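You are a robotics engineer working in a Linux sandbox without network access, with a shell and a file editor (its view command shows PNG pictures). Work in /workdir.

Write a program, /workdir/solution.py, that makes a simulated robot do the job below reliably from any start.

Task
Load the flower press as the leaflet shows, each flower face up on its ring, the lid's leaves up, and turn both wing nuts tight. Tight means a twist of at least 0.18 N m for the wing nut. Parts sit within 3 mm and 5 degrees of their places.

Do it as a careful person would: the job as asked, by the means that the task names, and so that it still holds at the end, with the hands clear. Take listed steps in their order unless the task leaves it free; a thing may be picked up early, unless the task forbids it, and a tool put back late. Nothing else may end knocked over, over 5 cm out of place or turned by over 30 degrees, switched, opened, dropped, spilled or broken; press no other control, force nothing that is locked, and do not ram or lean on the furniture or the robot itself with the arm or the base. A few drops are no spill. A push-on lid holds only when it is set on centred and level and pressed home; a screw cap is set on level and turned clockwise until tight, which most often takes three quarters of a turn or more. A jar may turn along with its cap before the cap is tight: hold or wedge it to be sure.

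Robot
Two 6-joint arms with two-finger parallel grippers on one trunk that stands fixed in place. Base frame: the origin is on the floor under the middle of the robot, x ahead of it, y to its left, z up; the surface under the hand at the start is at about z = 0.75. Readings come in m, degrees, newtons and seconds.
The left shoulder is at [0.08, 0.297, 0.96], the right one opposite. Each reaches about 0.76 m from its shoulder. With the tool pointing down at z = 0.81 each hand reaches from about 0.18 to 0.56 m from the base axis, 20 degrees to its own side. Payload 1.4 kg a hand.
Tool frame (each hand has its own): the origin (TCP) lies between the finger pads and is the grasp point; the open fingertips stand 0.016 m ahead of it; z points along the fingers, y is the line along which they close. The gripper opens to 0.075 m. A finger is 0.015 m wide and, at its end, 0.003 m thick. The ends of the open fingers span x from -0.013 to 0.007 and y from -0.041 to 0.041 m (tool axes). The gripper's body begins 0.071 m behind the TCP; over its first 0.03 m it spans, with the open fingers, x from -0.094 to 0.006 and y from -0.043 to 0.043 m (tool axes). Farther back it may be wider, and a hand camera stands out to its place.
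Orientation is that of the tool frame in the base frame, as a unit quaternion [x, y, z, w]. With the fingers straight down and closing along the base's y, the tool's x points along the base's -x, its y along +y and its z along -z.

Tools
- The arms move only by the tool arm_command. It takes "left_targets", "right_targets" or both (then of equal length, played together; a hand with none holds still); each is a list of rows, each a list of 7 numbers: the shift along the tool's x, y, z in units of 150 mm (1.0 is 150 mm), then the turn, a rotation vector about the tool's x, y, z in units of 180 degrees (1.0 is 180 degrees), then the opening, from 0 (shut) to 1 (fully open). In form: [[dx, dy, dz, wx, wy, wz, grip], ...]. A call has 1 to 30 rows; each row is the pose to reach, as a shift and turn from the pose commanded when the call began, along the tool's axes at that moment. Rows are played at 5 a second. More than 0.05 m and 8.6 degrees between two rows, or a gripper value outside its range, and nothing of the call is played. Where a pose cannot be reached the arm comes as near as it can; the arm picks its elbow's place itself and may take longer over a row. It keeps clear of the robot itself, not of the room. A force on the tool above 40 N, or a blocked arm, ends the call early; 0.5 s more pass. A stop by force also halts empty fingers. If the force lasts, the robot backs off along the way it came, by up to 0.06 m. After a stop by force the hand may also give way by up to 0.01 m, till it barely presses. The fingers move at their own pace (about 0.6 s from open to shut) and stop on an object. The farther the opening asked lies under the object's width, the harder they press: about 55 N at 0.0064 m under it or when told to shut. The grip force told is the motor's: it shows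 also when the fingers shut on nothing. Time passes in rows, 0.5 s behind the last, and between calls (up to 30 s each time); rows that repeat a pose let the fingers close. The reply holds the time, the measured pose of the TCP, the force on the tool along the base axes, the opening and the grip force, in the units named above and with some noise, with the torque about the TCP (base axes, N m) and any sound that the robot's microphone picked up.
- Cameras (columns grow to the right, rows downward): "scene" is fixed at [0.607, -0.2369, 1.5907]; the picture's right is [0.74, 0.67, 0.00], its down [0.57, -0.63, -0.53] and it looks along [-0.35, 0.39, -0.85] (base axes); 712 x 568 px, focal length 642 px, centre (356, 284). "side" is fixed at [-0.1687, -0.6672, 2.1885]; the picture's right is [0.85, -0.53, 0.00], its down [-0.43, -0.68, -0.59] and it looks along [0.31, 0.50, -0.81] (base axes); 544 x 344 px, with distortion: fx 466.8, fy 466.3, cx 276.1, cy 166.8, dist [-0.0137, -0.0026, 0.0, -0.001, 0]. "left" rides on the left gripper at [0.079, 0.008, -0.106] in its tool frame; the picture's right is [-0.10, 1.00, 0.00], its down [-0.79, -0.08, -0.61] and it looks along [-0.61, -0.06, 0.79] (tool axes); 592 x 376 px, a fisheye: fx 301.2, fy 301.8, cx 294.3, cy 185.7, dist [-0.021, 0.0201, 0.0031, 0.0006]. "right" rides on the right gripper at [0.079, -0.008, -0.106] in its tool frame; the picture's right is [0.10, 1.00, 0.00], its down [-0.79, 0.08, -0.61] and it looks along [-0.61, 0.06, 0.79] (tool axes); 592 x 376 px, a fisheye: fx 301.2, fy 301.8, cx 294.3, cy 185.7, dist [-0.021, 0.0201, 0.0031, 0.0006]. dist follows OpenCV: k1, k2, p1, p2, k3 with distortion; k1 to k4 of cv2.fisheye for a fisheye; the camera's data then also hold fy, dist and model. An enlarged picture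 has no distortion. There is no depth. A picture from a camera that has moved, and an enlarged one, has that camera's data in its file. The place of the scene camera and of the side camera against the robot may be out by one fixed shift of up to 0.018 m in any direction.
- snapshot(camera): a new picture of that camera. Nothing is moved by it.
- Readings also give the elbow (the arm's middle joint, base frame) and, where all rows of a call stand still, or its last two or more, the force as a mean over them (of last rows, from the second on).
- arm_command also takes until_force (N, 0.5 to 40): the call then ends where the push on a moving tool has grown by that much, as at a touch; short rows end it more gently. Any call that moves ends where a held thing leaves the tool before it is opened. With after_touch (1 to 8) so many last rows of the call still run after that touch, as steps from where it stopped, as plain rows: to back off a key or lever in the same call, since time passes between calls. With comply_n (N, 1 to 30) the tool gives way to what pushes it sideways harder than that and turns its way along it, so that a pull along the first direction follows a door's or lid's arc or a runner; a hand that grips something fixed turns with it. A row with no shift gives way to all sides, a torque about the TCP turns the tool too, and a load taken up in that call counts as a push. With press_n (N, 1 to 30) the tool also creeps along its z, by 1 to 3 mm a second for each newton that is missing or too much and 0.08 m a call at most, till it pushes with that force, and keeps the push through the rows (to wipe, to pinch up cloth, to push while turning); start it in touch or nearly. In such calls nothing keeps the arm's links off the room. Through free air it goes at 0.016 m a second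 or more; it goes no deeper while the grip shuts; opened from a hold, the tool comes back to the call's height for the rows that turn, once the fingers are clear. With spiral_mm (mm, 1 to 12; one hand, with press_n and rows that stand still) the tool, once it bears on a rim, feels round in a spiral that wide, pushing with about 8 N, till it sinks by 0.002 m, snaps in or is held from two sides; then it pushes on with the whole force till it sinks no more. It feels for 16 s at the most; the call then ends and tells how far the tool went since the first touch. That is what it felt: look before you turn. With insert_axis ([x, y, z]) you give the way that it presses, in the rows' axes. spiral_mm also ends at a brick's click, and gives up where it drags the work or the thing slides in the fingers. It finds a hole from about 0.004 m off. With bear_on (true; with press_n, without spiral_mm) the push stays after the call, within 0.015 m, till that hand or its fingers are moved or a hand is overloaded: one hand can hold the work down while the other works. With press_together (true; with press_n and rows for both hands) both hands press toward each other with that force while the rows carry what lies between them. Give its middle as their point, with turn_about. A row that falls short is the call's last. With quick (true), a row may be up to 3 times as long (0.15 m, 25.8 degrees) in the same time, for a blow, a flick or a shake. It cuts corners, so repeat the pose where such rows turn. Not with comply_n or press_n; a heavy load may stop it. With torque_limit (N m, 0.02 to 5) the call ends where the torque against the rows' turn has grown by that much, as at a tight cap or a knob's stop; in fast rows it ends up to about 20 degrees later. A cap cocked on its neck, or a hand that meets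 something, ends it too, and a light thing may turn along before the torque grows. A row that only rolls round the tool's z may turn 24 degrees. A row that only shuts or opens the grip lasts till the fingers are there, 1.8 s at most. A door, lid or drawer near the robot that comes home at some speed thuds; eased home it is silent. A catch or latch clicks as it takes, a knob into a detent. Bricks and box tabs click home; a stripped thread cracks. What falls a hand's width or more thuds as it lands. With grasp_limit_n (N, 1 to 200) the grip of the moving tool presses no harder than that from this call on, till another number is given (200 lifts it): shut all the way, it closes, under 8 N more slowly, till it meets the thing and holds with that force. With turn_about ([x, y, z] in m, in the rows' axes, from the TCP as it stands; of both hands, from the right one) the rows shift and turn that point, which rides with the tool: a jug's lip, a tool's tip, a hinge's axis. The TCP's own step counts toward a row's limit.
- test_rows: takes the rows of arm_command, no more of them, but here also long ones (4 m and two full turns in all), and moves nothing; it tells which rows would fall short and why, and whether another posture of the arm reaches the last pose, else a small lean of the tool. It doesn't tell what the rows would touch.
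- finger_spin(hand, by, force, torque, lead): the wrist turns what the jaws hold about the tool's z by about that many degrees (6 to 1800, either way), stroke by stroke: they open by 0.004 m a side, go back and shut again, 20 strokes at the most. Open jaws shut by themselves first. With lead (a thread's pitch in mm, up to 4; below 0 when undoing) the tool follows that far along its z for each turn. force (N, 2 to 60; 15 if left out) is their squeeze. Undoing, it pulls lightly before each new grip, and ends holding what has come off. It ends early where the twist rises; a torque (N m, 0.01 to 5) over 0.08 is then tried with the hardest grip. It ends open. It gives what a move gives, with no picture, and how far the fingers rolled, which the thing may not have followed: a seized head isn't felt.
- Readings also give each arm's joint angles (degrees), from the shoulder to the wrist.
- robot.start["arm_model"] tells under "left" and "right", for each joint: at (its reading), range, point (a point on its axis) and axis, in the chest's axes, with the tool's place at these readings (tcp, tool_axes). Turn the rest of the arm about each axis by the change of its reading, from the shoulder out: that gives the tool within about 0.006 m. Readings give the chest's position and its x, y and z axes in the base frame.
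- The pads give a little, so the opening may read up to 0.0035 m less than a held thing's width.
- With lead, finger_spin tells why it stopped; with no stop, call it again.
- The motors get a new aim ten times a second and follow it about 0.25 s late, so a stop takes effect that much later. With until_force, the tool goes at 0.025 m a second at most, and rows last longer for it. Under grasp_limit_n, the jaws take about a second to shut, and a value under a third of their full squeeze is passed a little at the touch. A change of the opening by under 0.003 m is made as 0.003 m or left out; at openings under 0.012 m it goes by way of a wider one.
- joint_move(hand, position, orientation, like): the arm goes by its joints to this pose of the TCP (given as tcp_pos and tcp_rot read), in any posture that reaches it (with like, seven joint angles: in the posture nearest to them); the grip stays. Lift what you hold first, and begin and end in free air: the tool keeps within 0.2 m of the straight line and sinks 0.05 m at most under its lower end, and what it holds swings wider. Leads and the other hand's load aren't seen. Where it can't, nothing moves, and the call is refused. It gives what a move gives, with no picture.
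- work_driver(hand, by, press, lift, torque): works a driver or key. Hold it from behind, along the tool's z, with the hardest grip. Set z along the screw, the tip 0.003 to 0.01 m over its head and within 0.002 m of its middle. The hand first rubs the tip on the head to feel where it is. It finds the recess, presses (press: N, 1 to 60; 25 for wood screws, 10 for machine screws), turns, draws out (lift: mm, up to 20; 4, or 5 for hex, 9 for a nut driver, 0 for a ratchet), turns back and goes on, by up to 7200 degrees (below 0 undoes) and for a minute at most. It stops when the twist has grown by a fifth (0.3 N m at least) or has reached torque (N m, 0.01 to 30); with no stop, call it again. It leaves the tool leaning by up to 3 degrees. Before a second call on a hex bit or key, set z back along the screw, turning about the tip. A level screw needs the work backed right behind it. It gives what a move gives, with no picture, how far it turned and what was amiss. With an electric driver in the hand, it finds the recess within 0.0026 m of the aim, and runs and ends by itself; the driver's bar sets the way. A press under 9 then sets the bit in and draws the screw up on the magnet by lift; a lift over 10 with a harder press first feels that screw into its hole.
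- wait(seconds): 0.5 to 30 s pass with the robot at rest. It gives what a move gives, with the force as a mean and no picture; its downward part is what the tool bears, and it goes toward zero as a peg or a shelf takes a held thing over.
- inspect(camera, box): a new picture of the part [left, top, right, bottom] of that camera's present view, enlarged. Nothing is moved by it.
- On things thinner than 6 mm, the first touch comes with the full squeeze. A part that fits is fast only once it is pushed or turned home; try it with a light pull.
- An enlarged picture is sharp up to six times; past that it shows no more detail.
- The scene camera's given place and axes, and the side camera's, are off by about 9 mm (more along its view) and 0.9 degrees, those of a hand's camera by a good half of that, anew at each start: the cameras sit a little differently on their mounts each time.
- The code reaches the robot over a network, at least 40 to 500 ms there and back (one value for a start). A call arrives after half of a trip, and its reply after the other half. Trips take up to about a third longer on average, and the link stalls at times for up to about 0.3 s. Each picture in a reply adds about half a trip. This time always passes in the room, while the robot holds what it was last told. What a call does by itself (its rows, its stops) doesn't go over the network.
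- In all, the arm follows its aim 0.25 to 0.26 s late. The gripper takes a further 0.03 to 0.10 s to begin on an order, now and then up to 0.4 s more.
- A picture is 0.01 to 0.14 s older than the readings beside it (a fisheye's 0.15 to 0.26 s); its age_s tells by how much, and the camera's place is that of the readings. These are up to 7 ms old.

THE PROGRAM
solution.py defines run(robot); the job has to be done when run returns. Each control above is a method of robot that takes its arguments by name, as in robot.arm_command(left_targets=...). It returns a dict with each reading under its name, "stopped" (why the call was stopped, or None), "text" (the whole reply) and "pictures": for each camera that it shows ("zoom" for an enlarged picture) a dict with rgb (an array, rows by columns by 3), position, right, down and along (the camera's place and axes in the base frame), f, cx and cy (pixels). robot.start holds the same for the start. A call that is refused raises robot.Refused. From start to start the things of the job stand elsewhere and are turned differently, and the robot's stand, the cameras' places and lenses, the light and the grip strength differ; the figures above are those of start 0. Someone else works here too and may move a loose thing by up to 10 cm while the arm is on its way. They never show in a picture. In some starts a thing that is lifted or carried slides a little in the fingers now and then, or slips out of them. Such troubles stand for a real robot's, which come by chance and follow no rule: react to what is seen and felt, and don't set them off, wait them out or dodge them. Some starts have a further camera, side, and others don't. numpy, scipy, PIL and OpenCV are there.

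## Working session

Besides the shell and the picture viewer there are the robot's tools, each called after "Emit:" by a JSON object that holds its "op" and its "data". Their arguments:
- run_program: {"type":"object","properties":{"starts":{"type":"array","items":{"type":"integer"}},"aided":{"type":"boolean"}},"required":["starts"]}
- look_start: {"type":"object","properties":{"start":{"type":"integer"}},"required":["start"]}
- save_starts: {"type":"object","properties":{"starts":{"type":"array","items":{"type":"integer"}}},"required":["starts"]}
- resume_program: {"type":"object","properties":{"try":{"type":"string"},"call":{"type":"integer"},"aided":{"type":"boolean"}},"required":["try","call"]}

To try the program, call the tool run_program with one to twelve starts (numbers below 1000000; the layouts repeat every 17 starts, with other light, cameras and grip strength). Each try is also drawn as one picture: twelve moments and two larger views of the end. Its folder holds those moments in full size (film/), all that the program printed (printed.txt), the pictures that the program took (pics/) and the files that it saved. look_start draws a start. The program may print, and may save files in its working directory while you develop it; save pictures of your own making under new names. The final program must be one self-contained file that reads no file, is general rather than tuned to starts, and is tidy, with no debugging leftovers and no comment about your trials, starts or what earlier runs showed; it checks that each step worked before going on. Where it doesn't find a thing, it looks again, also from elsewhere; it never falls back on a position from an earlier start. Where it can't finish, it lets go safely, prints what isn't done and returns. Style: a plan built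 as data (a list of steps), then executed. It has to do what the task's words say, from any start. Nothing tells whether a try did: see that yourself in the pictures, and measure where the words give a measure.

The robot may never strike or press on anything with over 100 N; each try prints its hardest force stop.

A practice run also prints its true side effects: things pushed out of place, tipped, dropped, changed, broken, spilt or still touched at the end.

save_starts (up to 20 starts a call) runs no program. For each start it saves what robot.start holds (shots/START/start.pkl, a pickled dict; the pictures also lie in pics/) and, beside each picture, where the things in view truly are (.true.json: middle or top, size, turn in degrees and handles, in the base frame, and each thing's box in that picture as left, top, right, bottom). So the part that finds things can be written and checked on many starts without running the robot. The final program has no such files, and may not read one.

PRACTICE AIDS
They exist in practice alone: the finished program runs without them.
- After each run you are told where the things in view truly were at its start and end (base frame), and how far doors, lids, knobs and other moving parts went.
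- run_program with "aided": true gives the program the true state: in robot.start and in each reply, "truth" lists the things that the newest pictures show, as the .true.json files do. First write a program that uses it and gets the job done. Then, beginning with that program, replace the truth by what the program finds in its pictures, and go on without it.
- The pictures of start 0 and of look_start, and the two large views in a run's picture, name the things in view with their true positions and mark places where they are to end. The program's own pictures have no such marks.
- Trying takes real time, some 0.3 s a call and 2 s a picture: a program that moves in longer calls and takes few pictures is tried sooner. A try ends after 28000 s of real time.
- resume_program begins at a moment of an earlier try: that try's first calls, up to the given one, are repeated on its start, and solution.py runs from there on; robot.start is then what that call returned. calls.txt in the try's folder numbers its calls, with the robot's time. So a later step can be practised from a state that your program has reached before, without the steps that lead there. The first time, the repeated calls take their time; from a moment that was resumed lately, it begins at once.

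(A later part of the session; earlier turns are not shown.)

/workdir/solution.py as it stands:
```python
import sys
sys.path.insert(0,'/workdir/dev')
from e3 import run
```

View /workdir/v/a.png

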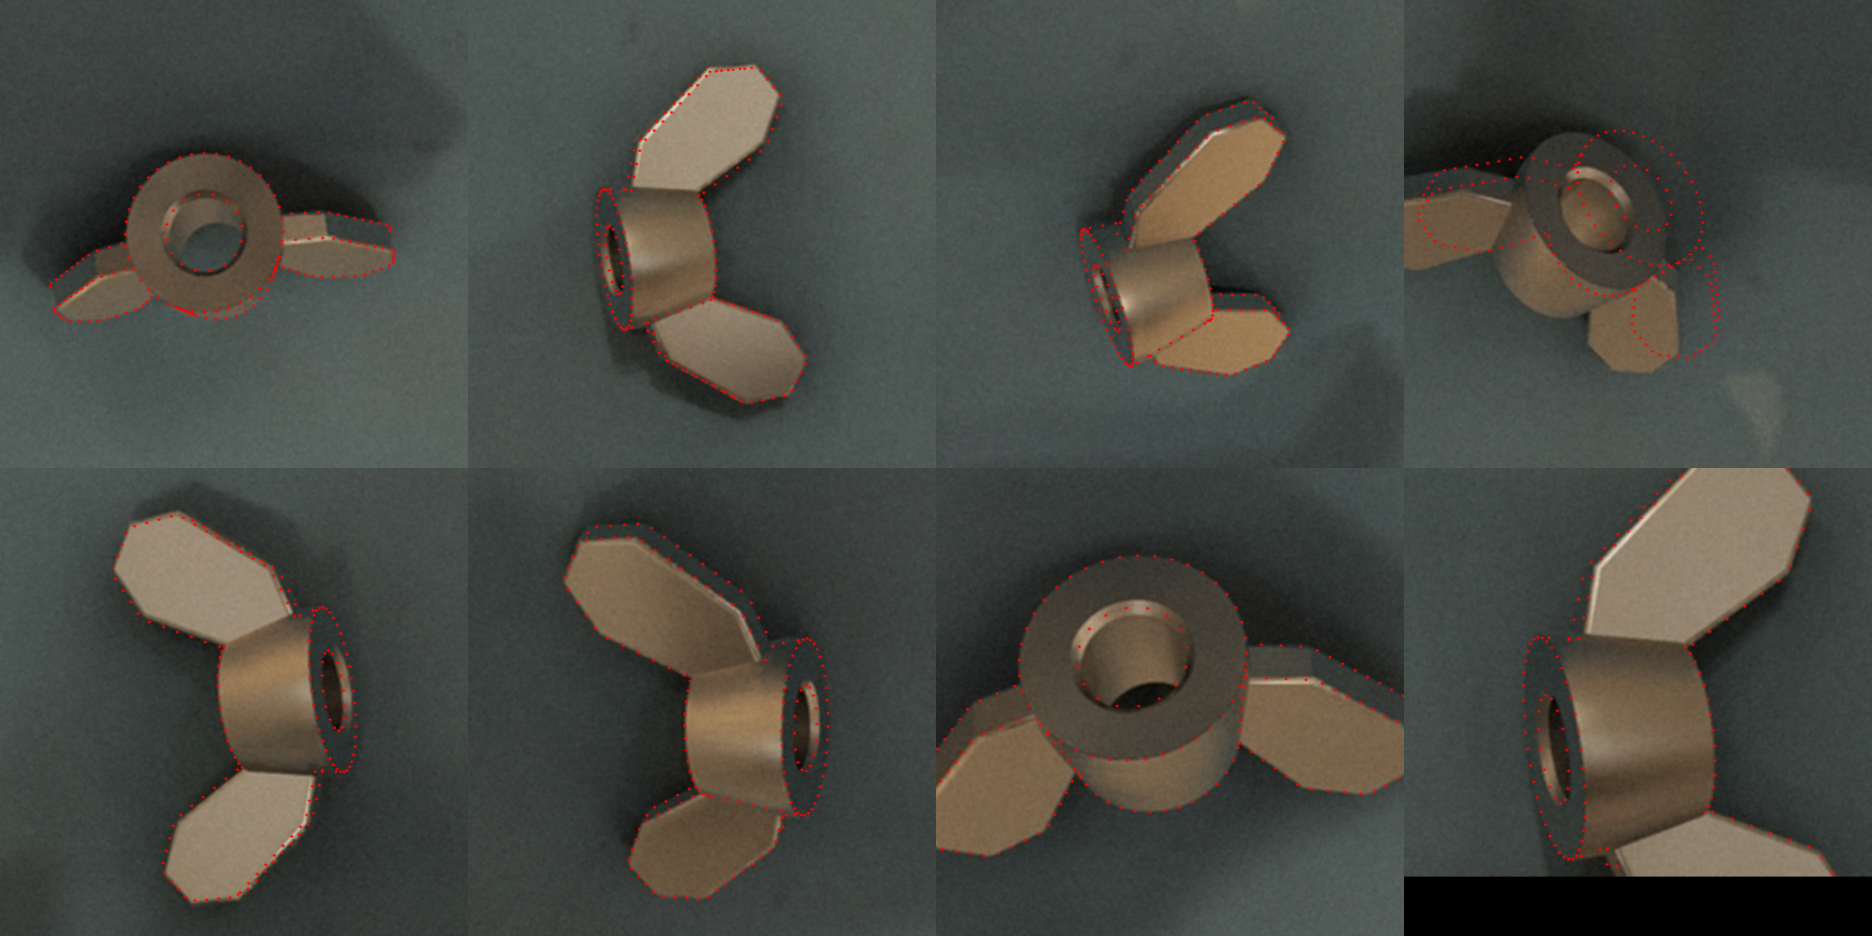

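```bash
cd /workdir; ls dev; cat dev/base.py
```

```text
__pycache__
armdata.pkl
base.py
bundle.py
common.py
e1.py
e2.py
e3.py
m1.py
m2.py
m3.py
m4.py
m5.py
m6.py
m7.py
m8.py
m9.py
vis.py
vision.py
import numpy as np, cv2, time, pickle
from scipy.spatial.transform import Rotation

def rot(v): return Rotation.from_rotvec(v).as_matrix()
def rotvec(R): return Rotation.from_matrix(R).as_rotvec()
def rx(a): return rot([np.radians(a),0,0])
def ry(a): return rot([0,np.radians(a),0])
def rz(a): return rot([0,0,np.radians(a)])
def pose(R=np.eye(3),p=(0,0,0)):
    T=np.eye(4); T[:3,:3]=R; T[:3,3]=p; return T
def inv(T): return pose(T[:3,:3].T,-T[:3,:3].T@T[:3,3])
def apply(T,P): return np.asarray(P,float)@T[:3,:3].T+T[:3,3]
def unit(v): return np.asarray(v,float)/np.linalg.norm(v)
def wrap(a,period=360): return (a+period/2)%period-period/2
DOWN=np.diag([-1.,1.,-1.])
def tool(p,yaw=0,tilt=0,roll=0): return pose(rz(yaw)@DOWN@ry(-tilt)@rx(roll),p)

class Kin:
    def __init__(s,start,side):
        m=start['arm_model'][side]; idx=[0,1,3,4,5,6]
        chest=np.array(start['chest position'])
        s.at=np.array(m['at'])[idx]; s.lim=np.array(m['range'])[idx]
        s.point=np.array(m['point'])[idx]+chest
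        s.axis=np.array([unit(m['axis'][i]) for i in idx])
        s.T0=pose(Rotation.from_matrix(np.array(m['tool_axes']).T).as_matrix(),np.array(m['tcp'])+chest)
    def chain(s,q):
        T=np.eye(4); out=[]
        for R,p in zip(rot(s.axis*np.radians(q-s.at)[:,None]),s.point):
            T=T@pose(R,p-R@p); out.append(T)
        return out
    def fk(s,q): return s.chain(q)[-1]@s.T0
    def ik(s,T,q0):
        q=np.array(q0,float)
        for _ in range(60):
            ch=s.chain(q); F=ch[-1]@s.T0
            e=np.r_[T[:3,3]-F[:3,3],0.2*rotvec(T[:3,:3]@F[:3,:3].T)]
            if np.linalg.norm(e)<1e-5: return q
            J=np.zeros((6,6))
            for i,C in enumerate(ch):
                a=C[:3,:3]@s.axis[i]; J[:3,i]=np.cross(a,F[:3,3]-apply(C,s.point[i])); J[3:,i]=0.2*a
            d=np.degrees(np.linalg.solve(J.T@J+1e-5*np.eye(6),J.T@e))
            q=np.clip(q+d*min(1,25/np.abs(d).max()),s.lim[:,0],s.lim[:,1])
        return None

class Arm:
    def __init__(s,robot,side):
        s.robot=robot; s.side=side; s.kin=Kin(robot.start,side); s.take(robot.start); s.cmd=s.T.copy(); s.grip=min(1,s.width/0.075)
    def take(s,r):
        k=s.side+'_'
        s.T=pose(Rotation.from_quat(r[k+'tcp_rot']).as_matrix(),r[k+'tcp_pos'])
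        s.q=np.array(r[k+'joint angles'])[[0,1,3,4,5,6]]; s.width=r[k+'grip_width']; s.force=np.array(r[k+'contact_force']); s.r=r
    def rows(s,Ts,grips):
        out=[]
        for T,g in zip(Ts,grips):
            D=inv(s.cmd)@T; out.append([*map(float,D[:3,3]/0.15),*map(float,rotvec(D[:3,:3])/np.pi),float(g)])
        return out
    def play(s,Ts,grips=None,**kw):
        grips=[s.grip]*len(Ts) if grips is None else grips
        i=0
        while i<len(Ts):
            n=1
            while i+n<len(Ts) and n<30 and np.linalg.norm(rotvec((inv(s.cmd)@Ts[i+n])[:3,:3]))<3.0: n+=1
            r=s.robot.arm_command(**{s.side+'_targets':s.rows(Ts[i:i+n],grips[i:i+n])},**kw); s.take(r)
            s.cmd=Ts[i+n-1].copy(); s.grip=grips[i+n-1]; i+=n
            if r['stopped']:
                print('STOP',s.side,r['stopped']); s.cmd=s.T.copy(); break
        return r
    def line(s,A,B,step=0.045,turn=8):
        w=rotvec(A[:3,:3].T@B[:3,:3]); d=B[:3,3]-A[:3,3]
        n=max(1,int(np.ceil(max(np.linalg.norm(d)/step,np.degrees(np.linalg.norm(w))/turn))))
        return [pose(A[:3,:3]@rot(w*k/n),A[:3,3]+d*k/n) for k in range(1,n+1)]
    def go(s,T,grip=None,step=0.045,**kw):
        if grip is not None: s.grip=grip
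        return s.play(s.line(s.cmd,T,step),**kw)
    def goj(s,T,grip=None):
        if grip is not None: s.grip=grip
        q0=s.kin.ik(s.cmd,s.q); q1=s.kin.ik(T,np.r_[s.q[:1],30,100,40,90,0])
        if q0 is None: q0=s.q
        if q1 is None: print('unreachable',T[:3,3]); return None
        n=1
        while True:
            Ts=[s.kin.fk(q0+(q1-q0)*k/n) for k in range(n+1)]
            if all(len(s.line(a,b))==1 for a,b in zip(Ts,Ts[1:])): break
            n+=1
        return s.play(Ts[1:-1]+[T])
    def setgrip(s,g,**kw): return s.play([s.cmd],[g],**kw)

class Log:
    def __init__(s,robot): s.robot=robot; s.items=[]
    def shot(s,tag,cam,box,arms,**extra):
        p=s.robot.inspect(camera=cam,box=[int(b) for b in box])['pictures']['zoom'] if box is not None else s.robot.snapshot(camera=cam)['pictures'][cam]
        s.items.append(dict(tag=tag,cam=cam,pic=p,arms={a.side:dict(T=a.T,q=a.q,cmd=a.cmd,width=a.width) for a in arms},**extra)); return p
    def save(s): pickle.dump(dict(start={k:v for k,v in s.robot.start.items()},items=s.items),open('log.pkl','wb'))
def project(p,P):
    d=np.asarray(P,float)-p['position']; z=d@p['along']
    return np.stack([p['f']*(d@p['right'])/z+p['cx'],p['f']*(d@p['down'])/z+p['cy']],-1)
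```

```bash
cd /workdir; cat dev/vision.py; cat dev/vis.py; cat dev/common.py; cat mk.sh
```

```text
from base import *
MM=1e-3
class Picture:
    def __init__(s,pic):
        s.rgb=pic['rgb']; s.f=pic['f']; s.c=np.array([pic['cx'],pic['cy']])-0.5
        R=Rotation.from_matrix(np.column_stack([pic['right'],pic['down'],pic['along']])).as_matrix()
        s.told=pose(R,pic['position']); s.C=s.told; s.h,s.w=s.rgb.shape[:2]
        g=np.log(cv2.GaussianBlur(s.rgb.astype(np.float32),(0,0),0.7)+12)
        s.feat=np.dstack([g.mean(2),1.5*(g[...,0]-g[...,1]),1.5*(g[...,1]-g[...,2])])
        s.hidden=np.zeros((s.h,s.w),np.uint8)
    def pixel(s,Q): return s.f*Q[...,:2]/np.maximum(Q[...,2:],1e-3)+s.c
    def sample(s,img,uv,mode=cv2.INTER_LINEAR):
        uv=np.asarray(uv,np.float32); flat=uv.reshape(-1,uv.shape[-2],2)
        out=cv2.remap(img,flat,None,mode,borderMode=cv2.BORDER_REPLICATE)
        return out.reshape(uv.shape[:-1]+img.shape[2:])
    def sees(s,uv,margin=3):
        ok=(uv>=margin).all(-1)&(uv[...,0]<s.w-1-margin)&(uv[...,1]<s.h-1-margin)
        return ok&(s.sample(s.hidden,uv,cv2.INTER_NEAREST)==0)

STEP,LINE=0,1
def segment(a,b,gap,kind=STEP,weight=1.0):
    a,b=np.array(a,float),np.array(b,float); L=np.linalg.norm(b-a); n=max(1,int(L/gap))
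    P=a+(b-a)*((np.arange(n)+0.5)/n)[:,None]
    return np.column_stack([P,np.tile([*(b-a)/L,kind,weight],(n,1))])
def circle(c,r,n,kind=STEP,weight=1.0):
    t=np.arange(n)*2*np.pi/n; z=np.zeros(n)
    return np.column_stack([np.array(c)+r*np.column_stack([np.cos(t),np.sin(t),z]),-np.sin(t),np.cos(t),z,z+kind,z+weight])
def box_outline(eye,L,W,H,gap=4*MM):
    corners=np.array([[-L,-W,0],[L,-W,0],[L,W,0],[-L,W,0]])/2; out=[]
    for a,b in zip(corners,np.roll(corners,-1,0)):
        drop=[0,0,-H*(np.cross(b-a,[0,0,1])@(eye-a)>0)]
        out.append(segment(a+drop,b+drop,gap))
    return np.vstack(out)
HOLE=80*MM
def holes(r=3.75*MM,z=-1.0*MM): return np.vstack([circle([x,0,z],r,12,weight=0.5) for x in (-HOLE,HOLE)])
RINGS=np.vstack([circle([x*MM,0,0],18.2*MM,28,LINE) for x in (-44.5,0,44.5)])
def leaves():
    out=[circle([0,0,0],5.4*MM,12)]
    for sx in (-1,1):
        for sy in (-1,1):
            for x in (11.3,24.5,37.7):
                V=np.array([[x,0,0],[x+8.6,5.6,0],[x+11.6,15.7,0],[x+3,10.2,0]])*[sx,sy,1]*MM
                out+=[segment(.8*a+.2*b,.2*a+.8*b,5*MM) for a,b in zip(V,np.roll(V,-1,0))]
    return np.vstack(out)
LEAVES=leaves()
def white(eye): return np.vstack([box_outline(eye,.186,.054,.005),holes(),RINGS])
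def green(eye): return np.vstack([box_outline(eye,.186,.054,.005),holes()])
def lid(eye): return np.vstack([box_outline(eye,.19,.056,.012),holes(),LEAVES])

def search(pic,uv,n,kind,reach):
    k=np.arange(-reach-3,reach+4.0); t=np.column_stack([-n[:,1],n[:,0]])
    prof=sum(pic.sample(pic.feat,uv[:,None]+n[:,None]*k[:,None]+t[:,None]*o) for o in (-1.5,0,1.5))/3
    step=np.linalg.norm(prof[:,3:-1]-prof[:,1:-3],axis=2)
    line=np.maximum(0,(prof[:,:-4,0]+prof[:,4:,0])/2-prof[:,2:-2,0]-np.abs(prof[:,:-4,0]-prof[:,4:,0])/2)*2
    g=np.where(kind[:,None]==LINE,line,step)
    a,b,c=g[:,:-2],g[:,1:-1],g[:,2:]
    peak=(b>=a)&(b>c)&(b>0.05)
    return k[3:-3]+np.where(peak,(a-c)/np.minimum(2*(a-2*b+c),-1e-6),0),np.where(peak,b,0)
def observe(pic,X,shape,reach):
    E=shape(inv(X)[:3,3]); Q=apply(X,E[:,:3]); uv=pic.pixel(Q)
    t=pic.pixel(Q+1e-4*E[:,3:6]@X[:3,:3].T)-uv; t/=np.linalg.norm(t,axis=1)[:,None]+1e-12
    n=np.column_stack([t[:,1],-t[:,0]]); ok=pic.sees(uv)&(Q[:,2]>0.02)
    return E[ok],uv[ok],n[ok],len(E)
def fit(pic,X,shape,reaches=(14,9,6,4,3,2),prior=(0.02,0.15)):
    X0=X; pw=np.repeat(1/np.array(prior),3)
    for reach in reaches:
        E,uv,n,total=observe(pic,X,shape,reach)
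        if len(E)<12: return X,0,0,None
        off,g=search(pic,uv,n,E[:,6],reach); aim=(uv*n).sum(1)[:,None]+off
        strength=np.minimum(g/(g.max(1,keepdims=True)+1e-9)*np.minimum(1,g/0.15),0.7)
        for scale in np.geomspace(reach*0.7,max(0.5,reach*0.2),4):
            Q=apply(X,E[:,:3]); r=aim-(pic.pixel(Q)*n).sum(1)[:,None]
            w=strength/(1+(r/scale)**2)**2; j=w.argmax(1); i=np.arange(len(j)); r,w=r[i,j],w[i,j]*E[:,7]
            G=np.column_stack([n,-(n*Q[:,:2]).sum(1)/Q[:,2]])*(pic.f/Q[:,2:])@X[:3,:3]
            J=np.column_stack([G,np.cross(E[:,:3],G)])
            D=inv(X)@X0; back=np.r_[D[:3,3],rotvec(D[:3,:3])]
            H=(J.T*w)@J/scale**2
            d=np.linalg.solve(H+np.diag(pw**2),(J.T*w)@r/scale**2+pw**2*back)
            X=X@pose(rot(d[3:]),d[:3])
    good=(np.abs(r)<1.0)&(w>0.1*E[:,7])
    return X,good.mean(),len(E)/total,(E,uv,n,r,good)
FINGER=np.array([[6,23.1,-50],[5.75,7.36,-11.9],[5.63,2.66,14.46],[5.39,1.72,15.46],[4.63,.2,15.5],[-5.92,.2,15.3],[-18.4,.13,.2],[-38.65,1.5,-22.25]])*MM
def fingers(width):
    def f(eye):
        out=[]
        for s in (1,-1):
            P=(FINGER+[0,width/2,0])*[1,s,1]
            out+=[segment(a,b,np.linalg.norm(a-b)/(n+.5)) for a,b,n in zip(P,P[1:],[14,12,3,3,8,8,10])]
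        return np.vstack(out)
    return f
def hide_fingers(pic,mount,width,grow=4):
    X=inv(mount); m=np.zeros((pic.h,pic.w),np.uint8)
    polys=[(np.vstack([FINGER,[[-.06,.003,-.04],[.006,.003,-.06],[.006,.027,-.06]]])+[0,width/2,0])*[1,s,1] for s in (1,-1)]
    polys.append(np.array([[.006,-.07,-.053],[.006,.07,-.053],[.006,.07,-.13],[.006,-.07,-.13]]))
    for P in polys: cv2.fillPoly(m,[np.round(pic.pixel(apply(X,P))).astype(np.int32)],1)
    pic.hidden=cv2.dilate(m,np.ones((2*grow+1,)*2,np.uint8))
from common import *
from base import *
def load(run): return pickle.load(open(f'/workdir/runs/{run}/log.pkl','rb'))
def grid(p,T,plane,rng,step):
    im=p['rgb'].copy()
    a,b=plane
    for ax,other in((0,1),(1,0)):
        for v in np.arange(rng[ax][0],rng[ax][1]+1e-9,step):
            P=np.zeros((2,3)); P[:,plane[ax]]=v; P[:,plane[other]]=rng[other]
            uv=project(p,apply(T,P)).round().astype(int)
            cv2.line(im,tuple(uv[0]),tuple(uv[1]),(255,255,0) if abs(v)<1e-6 else (0,200,255),1)
            cv2.putText(im,'%s%d'%('xyz'[plane[ax]],round(v*1000)),tuple(uv[1]),0,0.35,(255,255,255),1)
    return im
from vision import *
def draw(pic,X,shape,s=1.5,im=None,col=(255,0,0)):
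    if im is None: im=cv2.resize(pic.rgb,None,fx=s,fy=s,interpolation=cv2.INTER_CUBIC)
    E=shape(inv(X)[:3,3]); uv=(pic.pixel(apply(X,E[:,:3]))+.5)*s-.5
    for u in uv:
        if np.abs(u).max()<5000: cv2.circle(im,tuple(np.round(u*16).astype(int).tolist()),16,col,-1,cv2.LINE_AA,4)
    return im
def fmt(T): return 'p %s r %s'%(np.round(T[:3,3]*1000,1),np.round(np.degrees(rotvec(T[:3,:3])),2))
import pickle, json, numpy as np, cv2
from PIL import Image
def start(n): return pickle.load(open(f'/workdir/shots/{n}/start.pkl','rb'))
def truth(n):
    import glob
    T={}
    for f in sorted(glob.glob(f'/workdir/shots/{n}/pics/*.true.json')):
        for t in json.load(open(f))['things']:
            k=t['name']
            if k=='wing nut':
                T.setdefault(k,[])
                if all(t['centre']!=o['centre'] for o in T[k]): T[k].append(t)
            else: T[k]=t
    return T
def sheet(ims,cols,path,scale=1):
    h=max(i.shape[0] for i in ims); w=max(i.shape[1] for i in ims)
    rows=(len(ims)+cols-1)//cols
    S=np.zeros((rows*h,cols*w,3),np.uint8)
    for k,i in enumerate(ims):
        if i.ndim==2: i=np.dstack([i]*3)
        S[k//cols*h:k//cols*h+i.shape[0],k%cols*w:k%cols*w+i.shape[1]]=i
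    if scale!=1: S=cv2.resize(S,None,fx=scale,fy=scale,interpolation=cv2.INTER_AREA if scale<1 else cv2.INTER_CUBIC)
    Image.fromarray(S).save(path)
#!/bin/bash
printf "import sys\nsys.path.insert(0,'/workdir/dev')\nfrom $1 import run\n" > /workdir/solution.py
```

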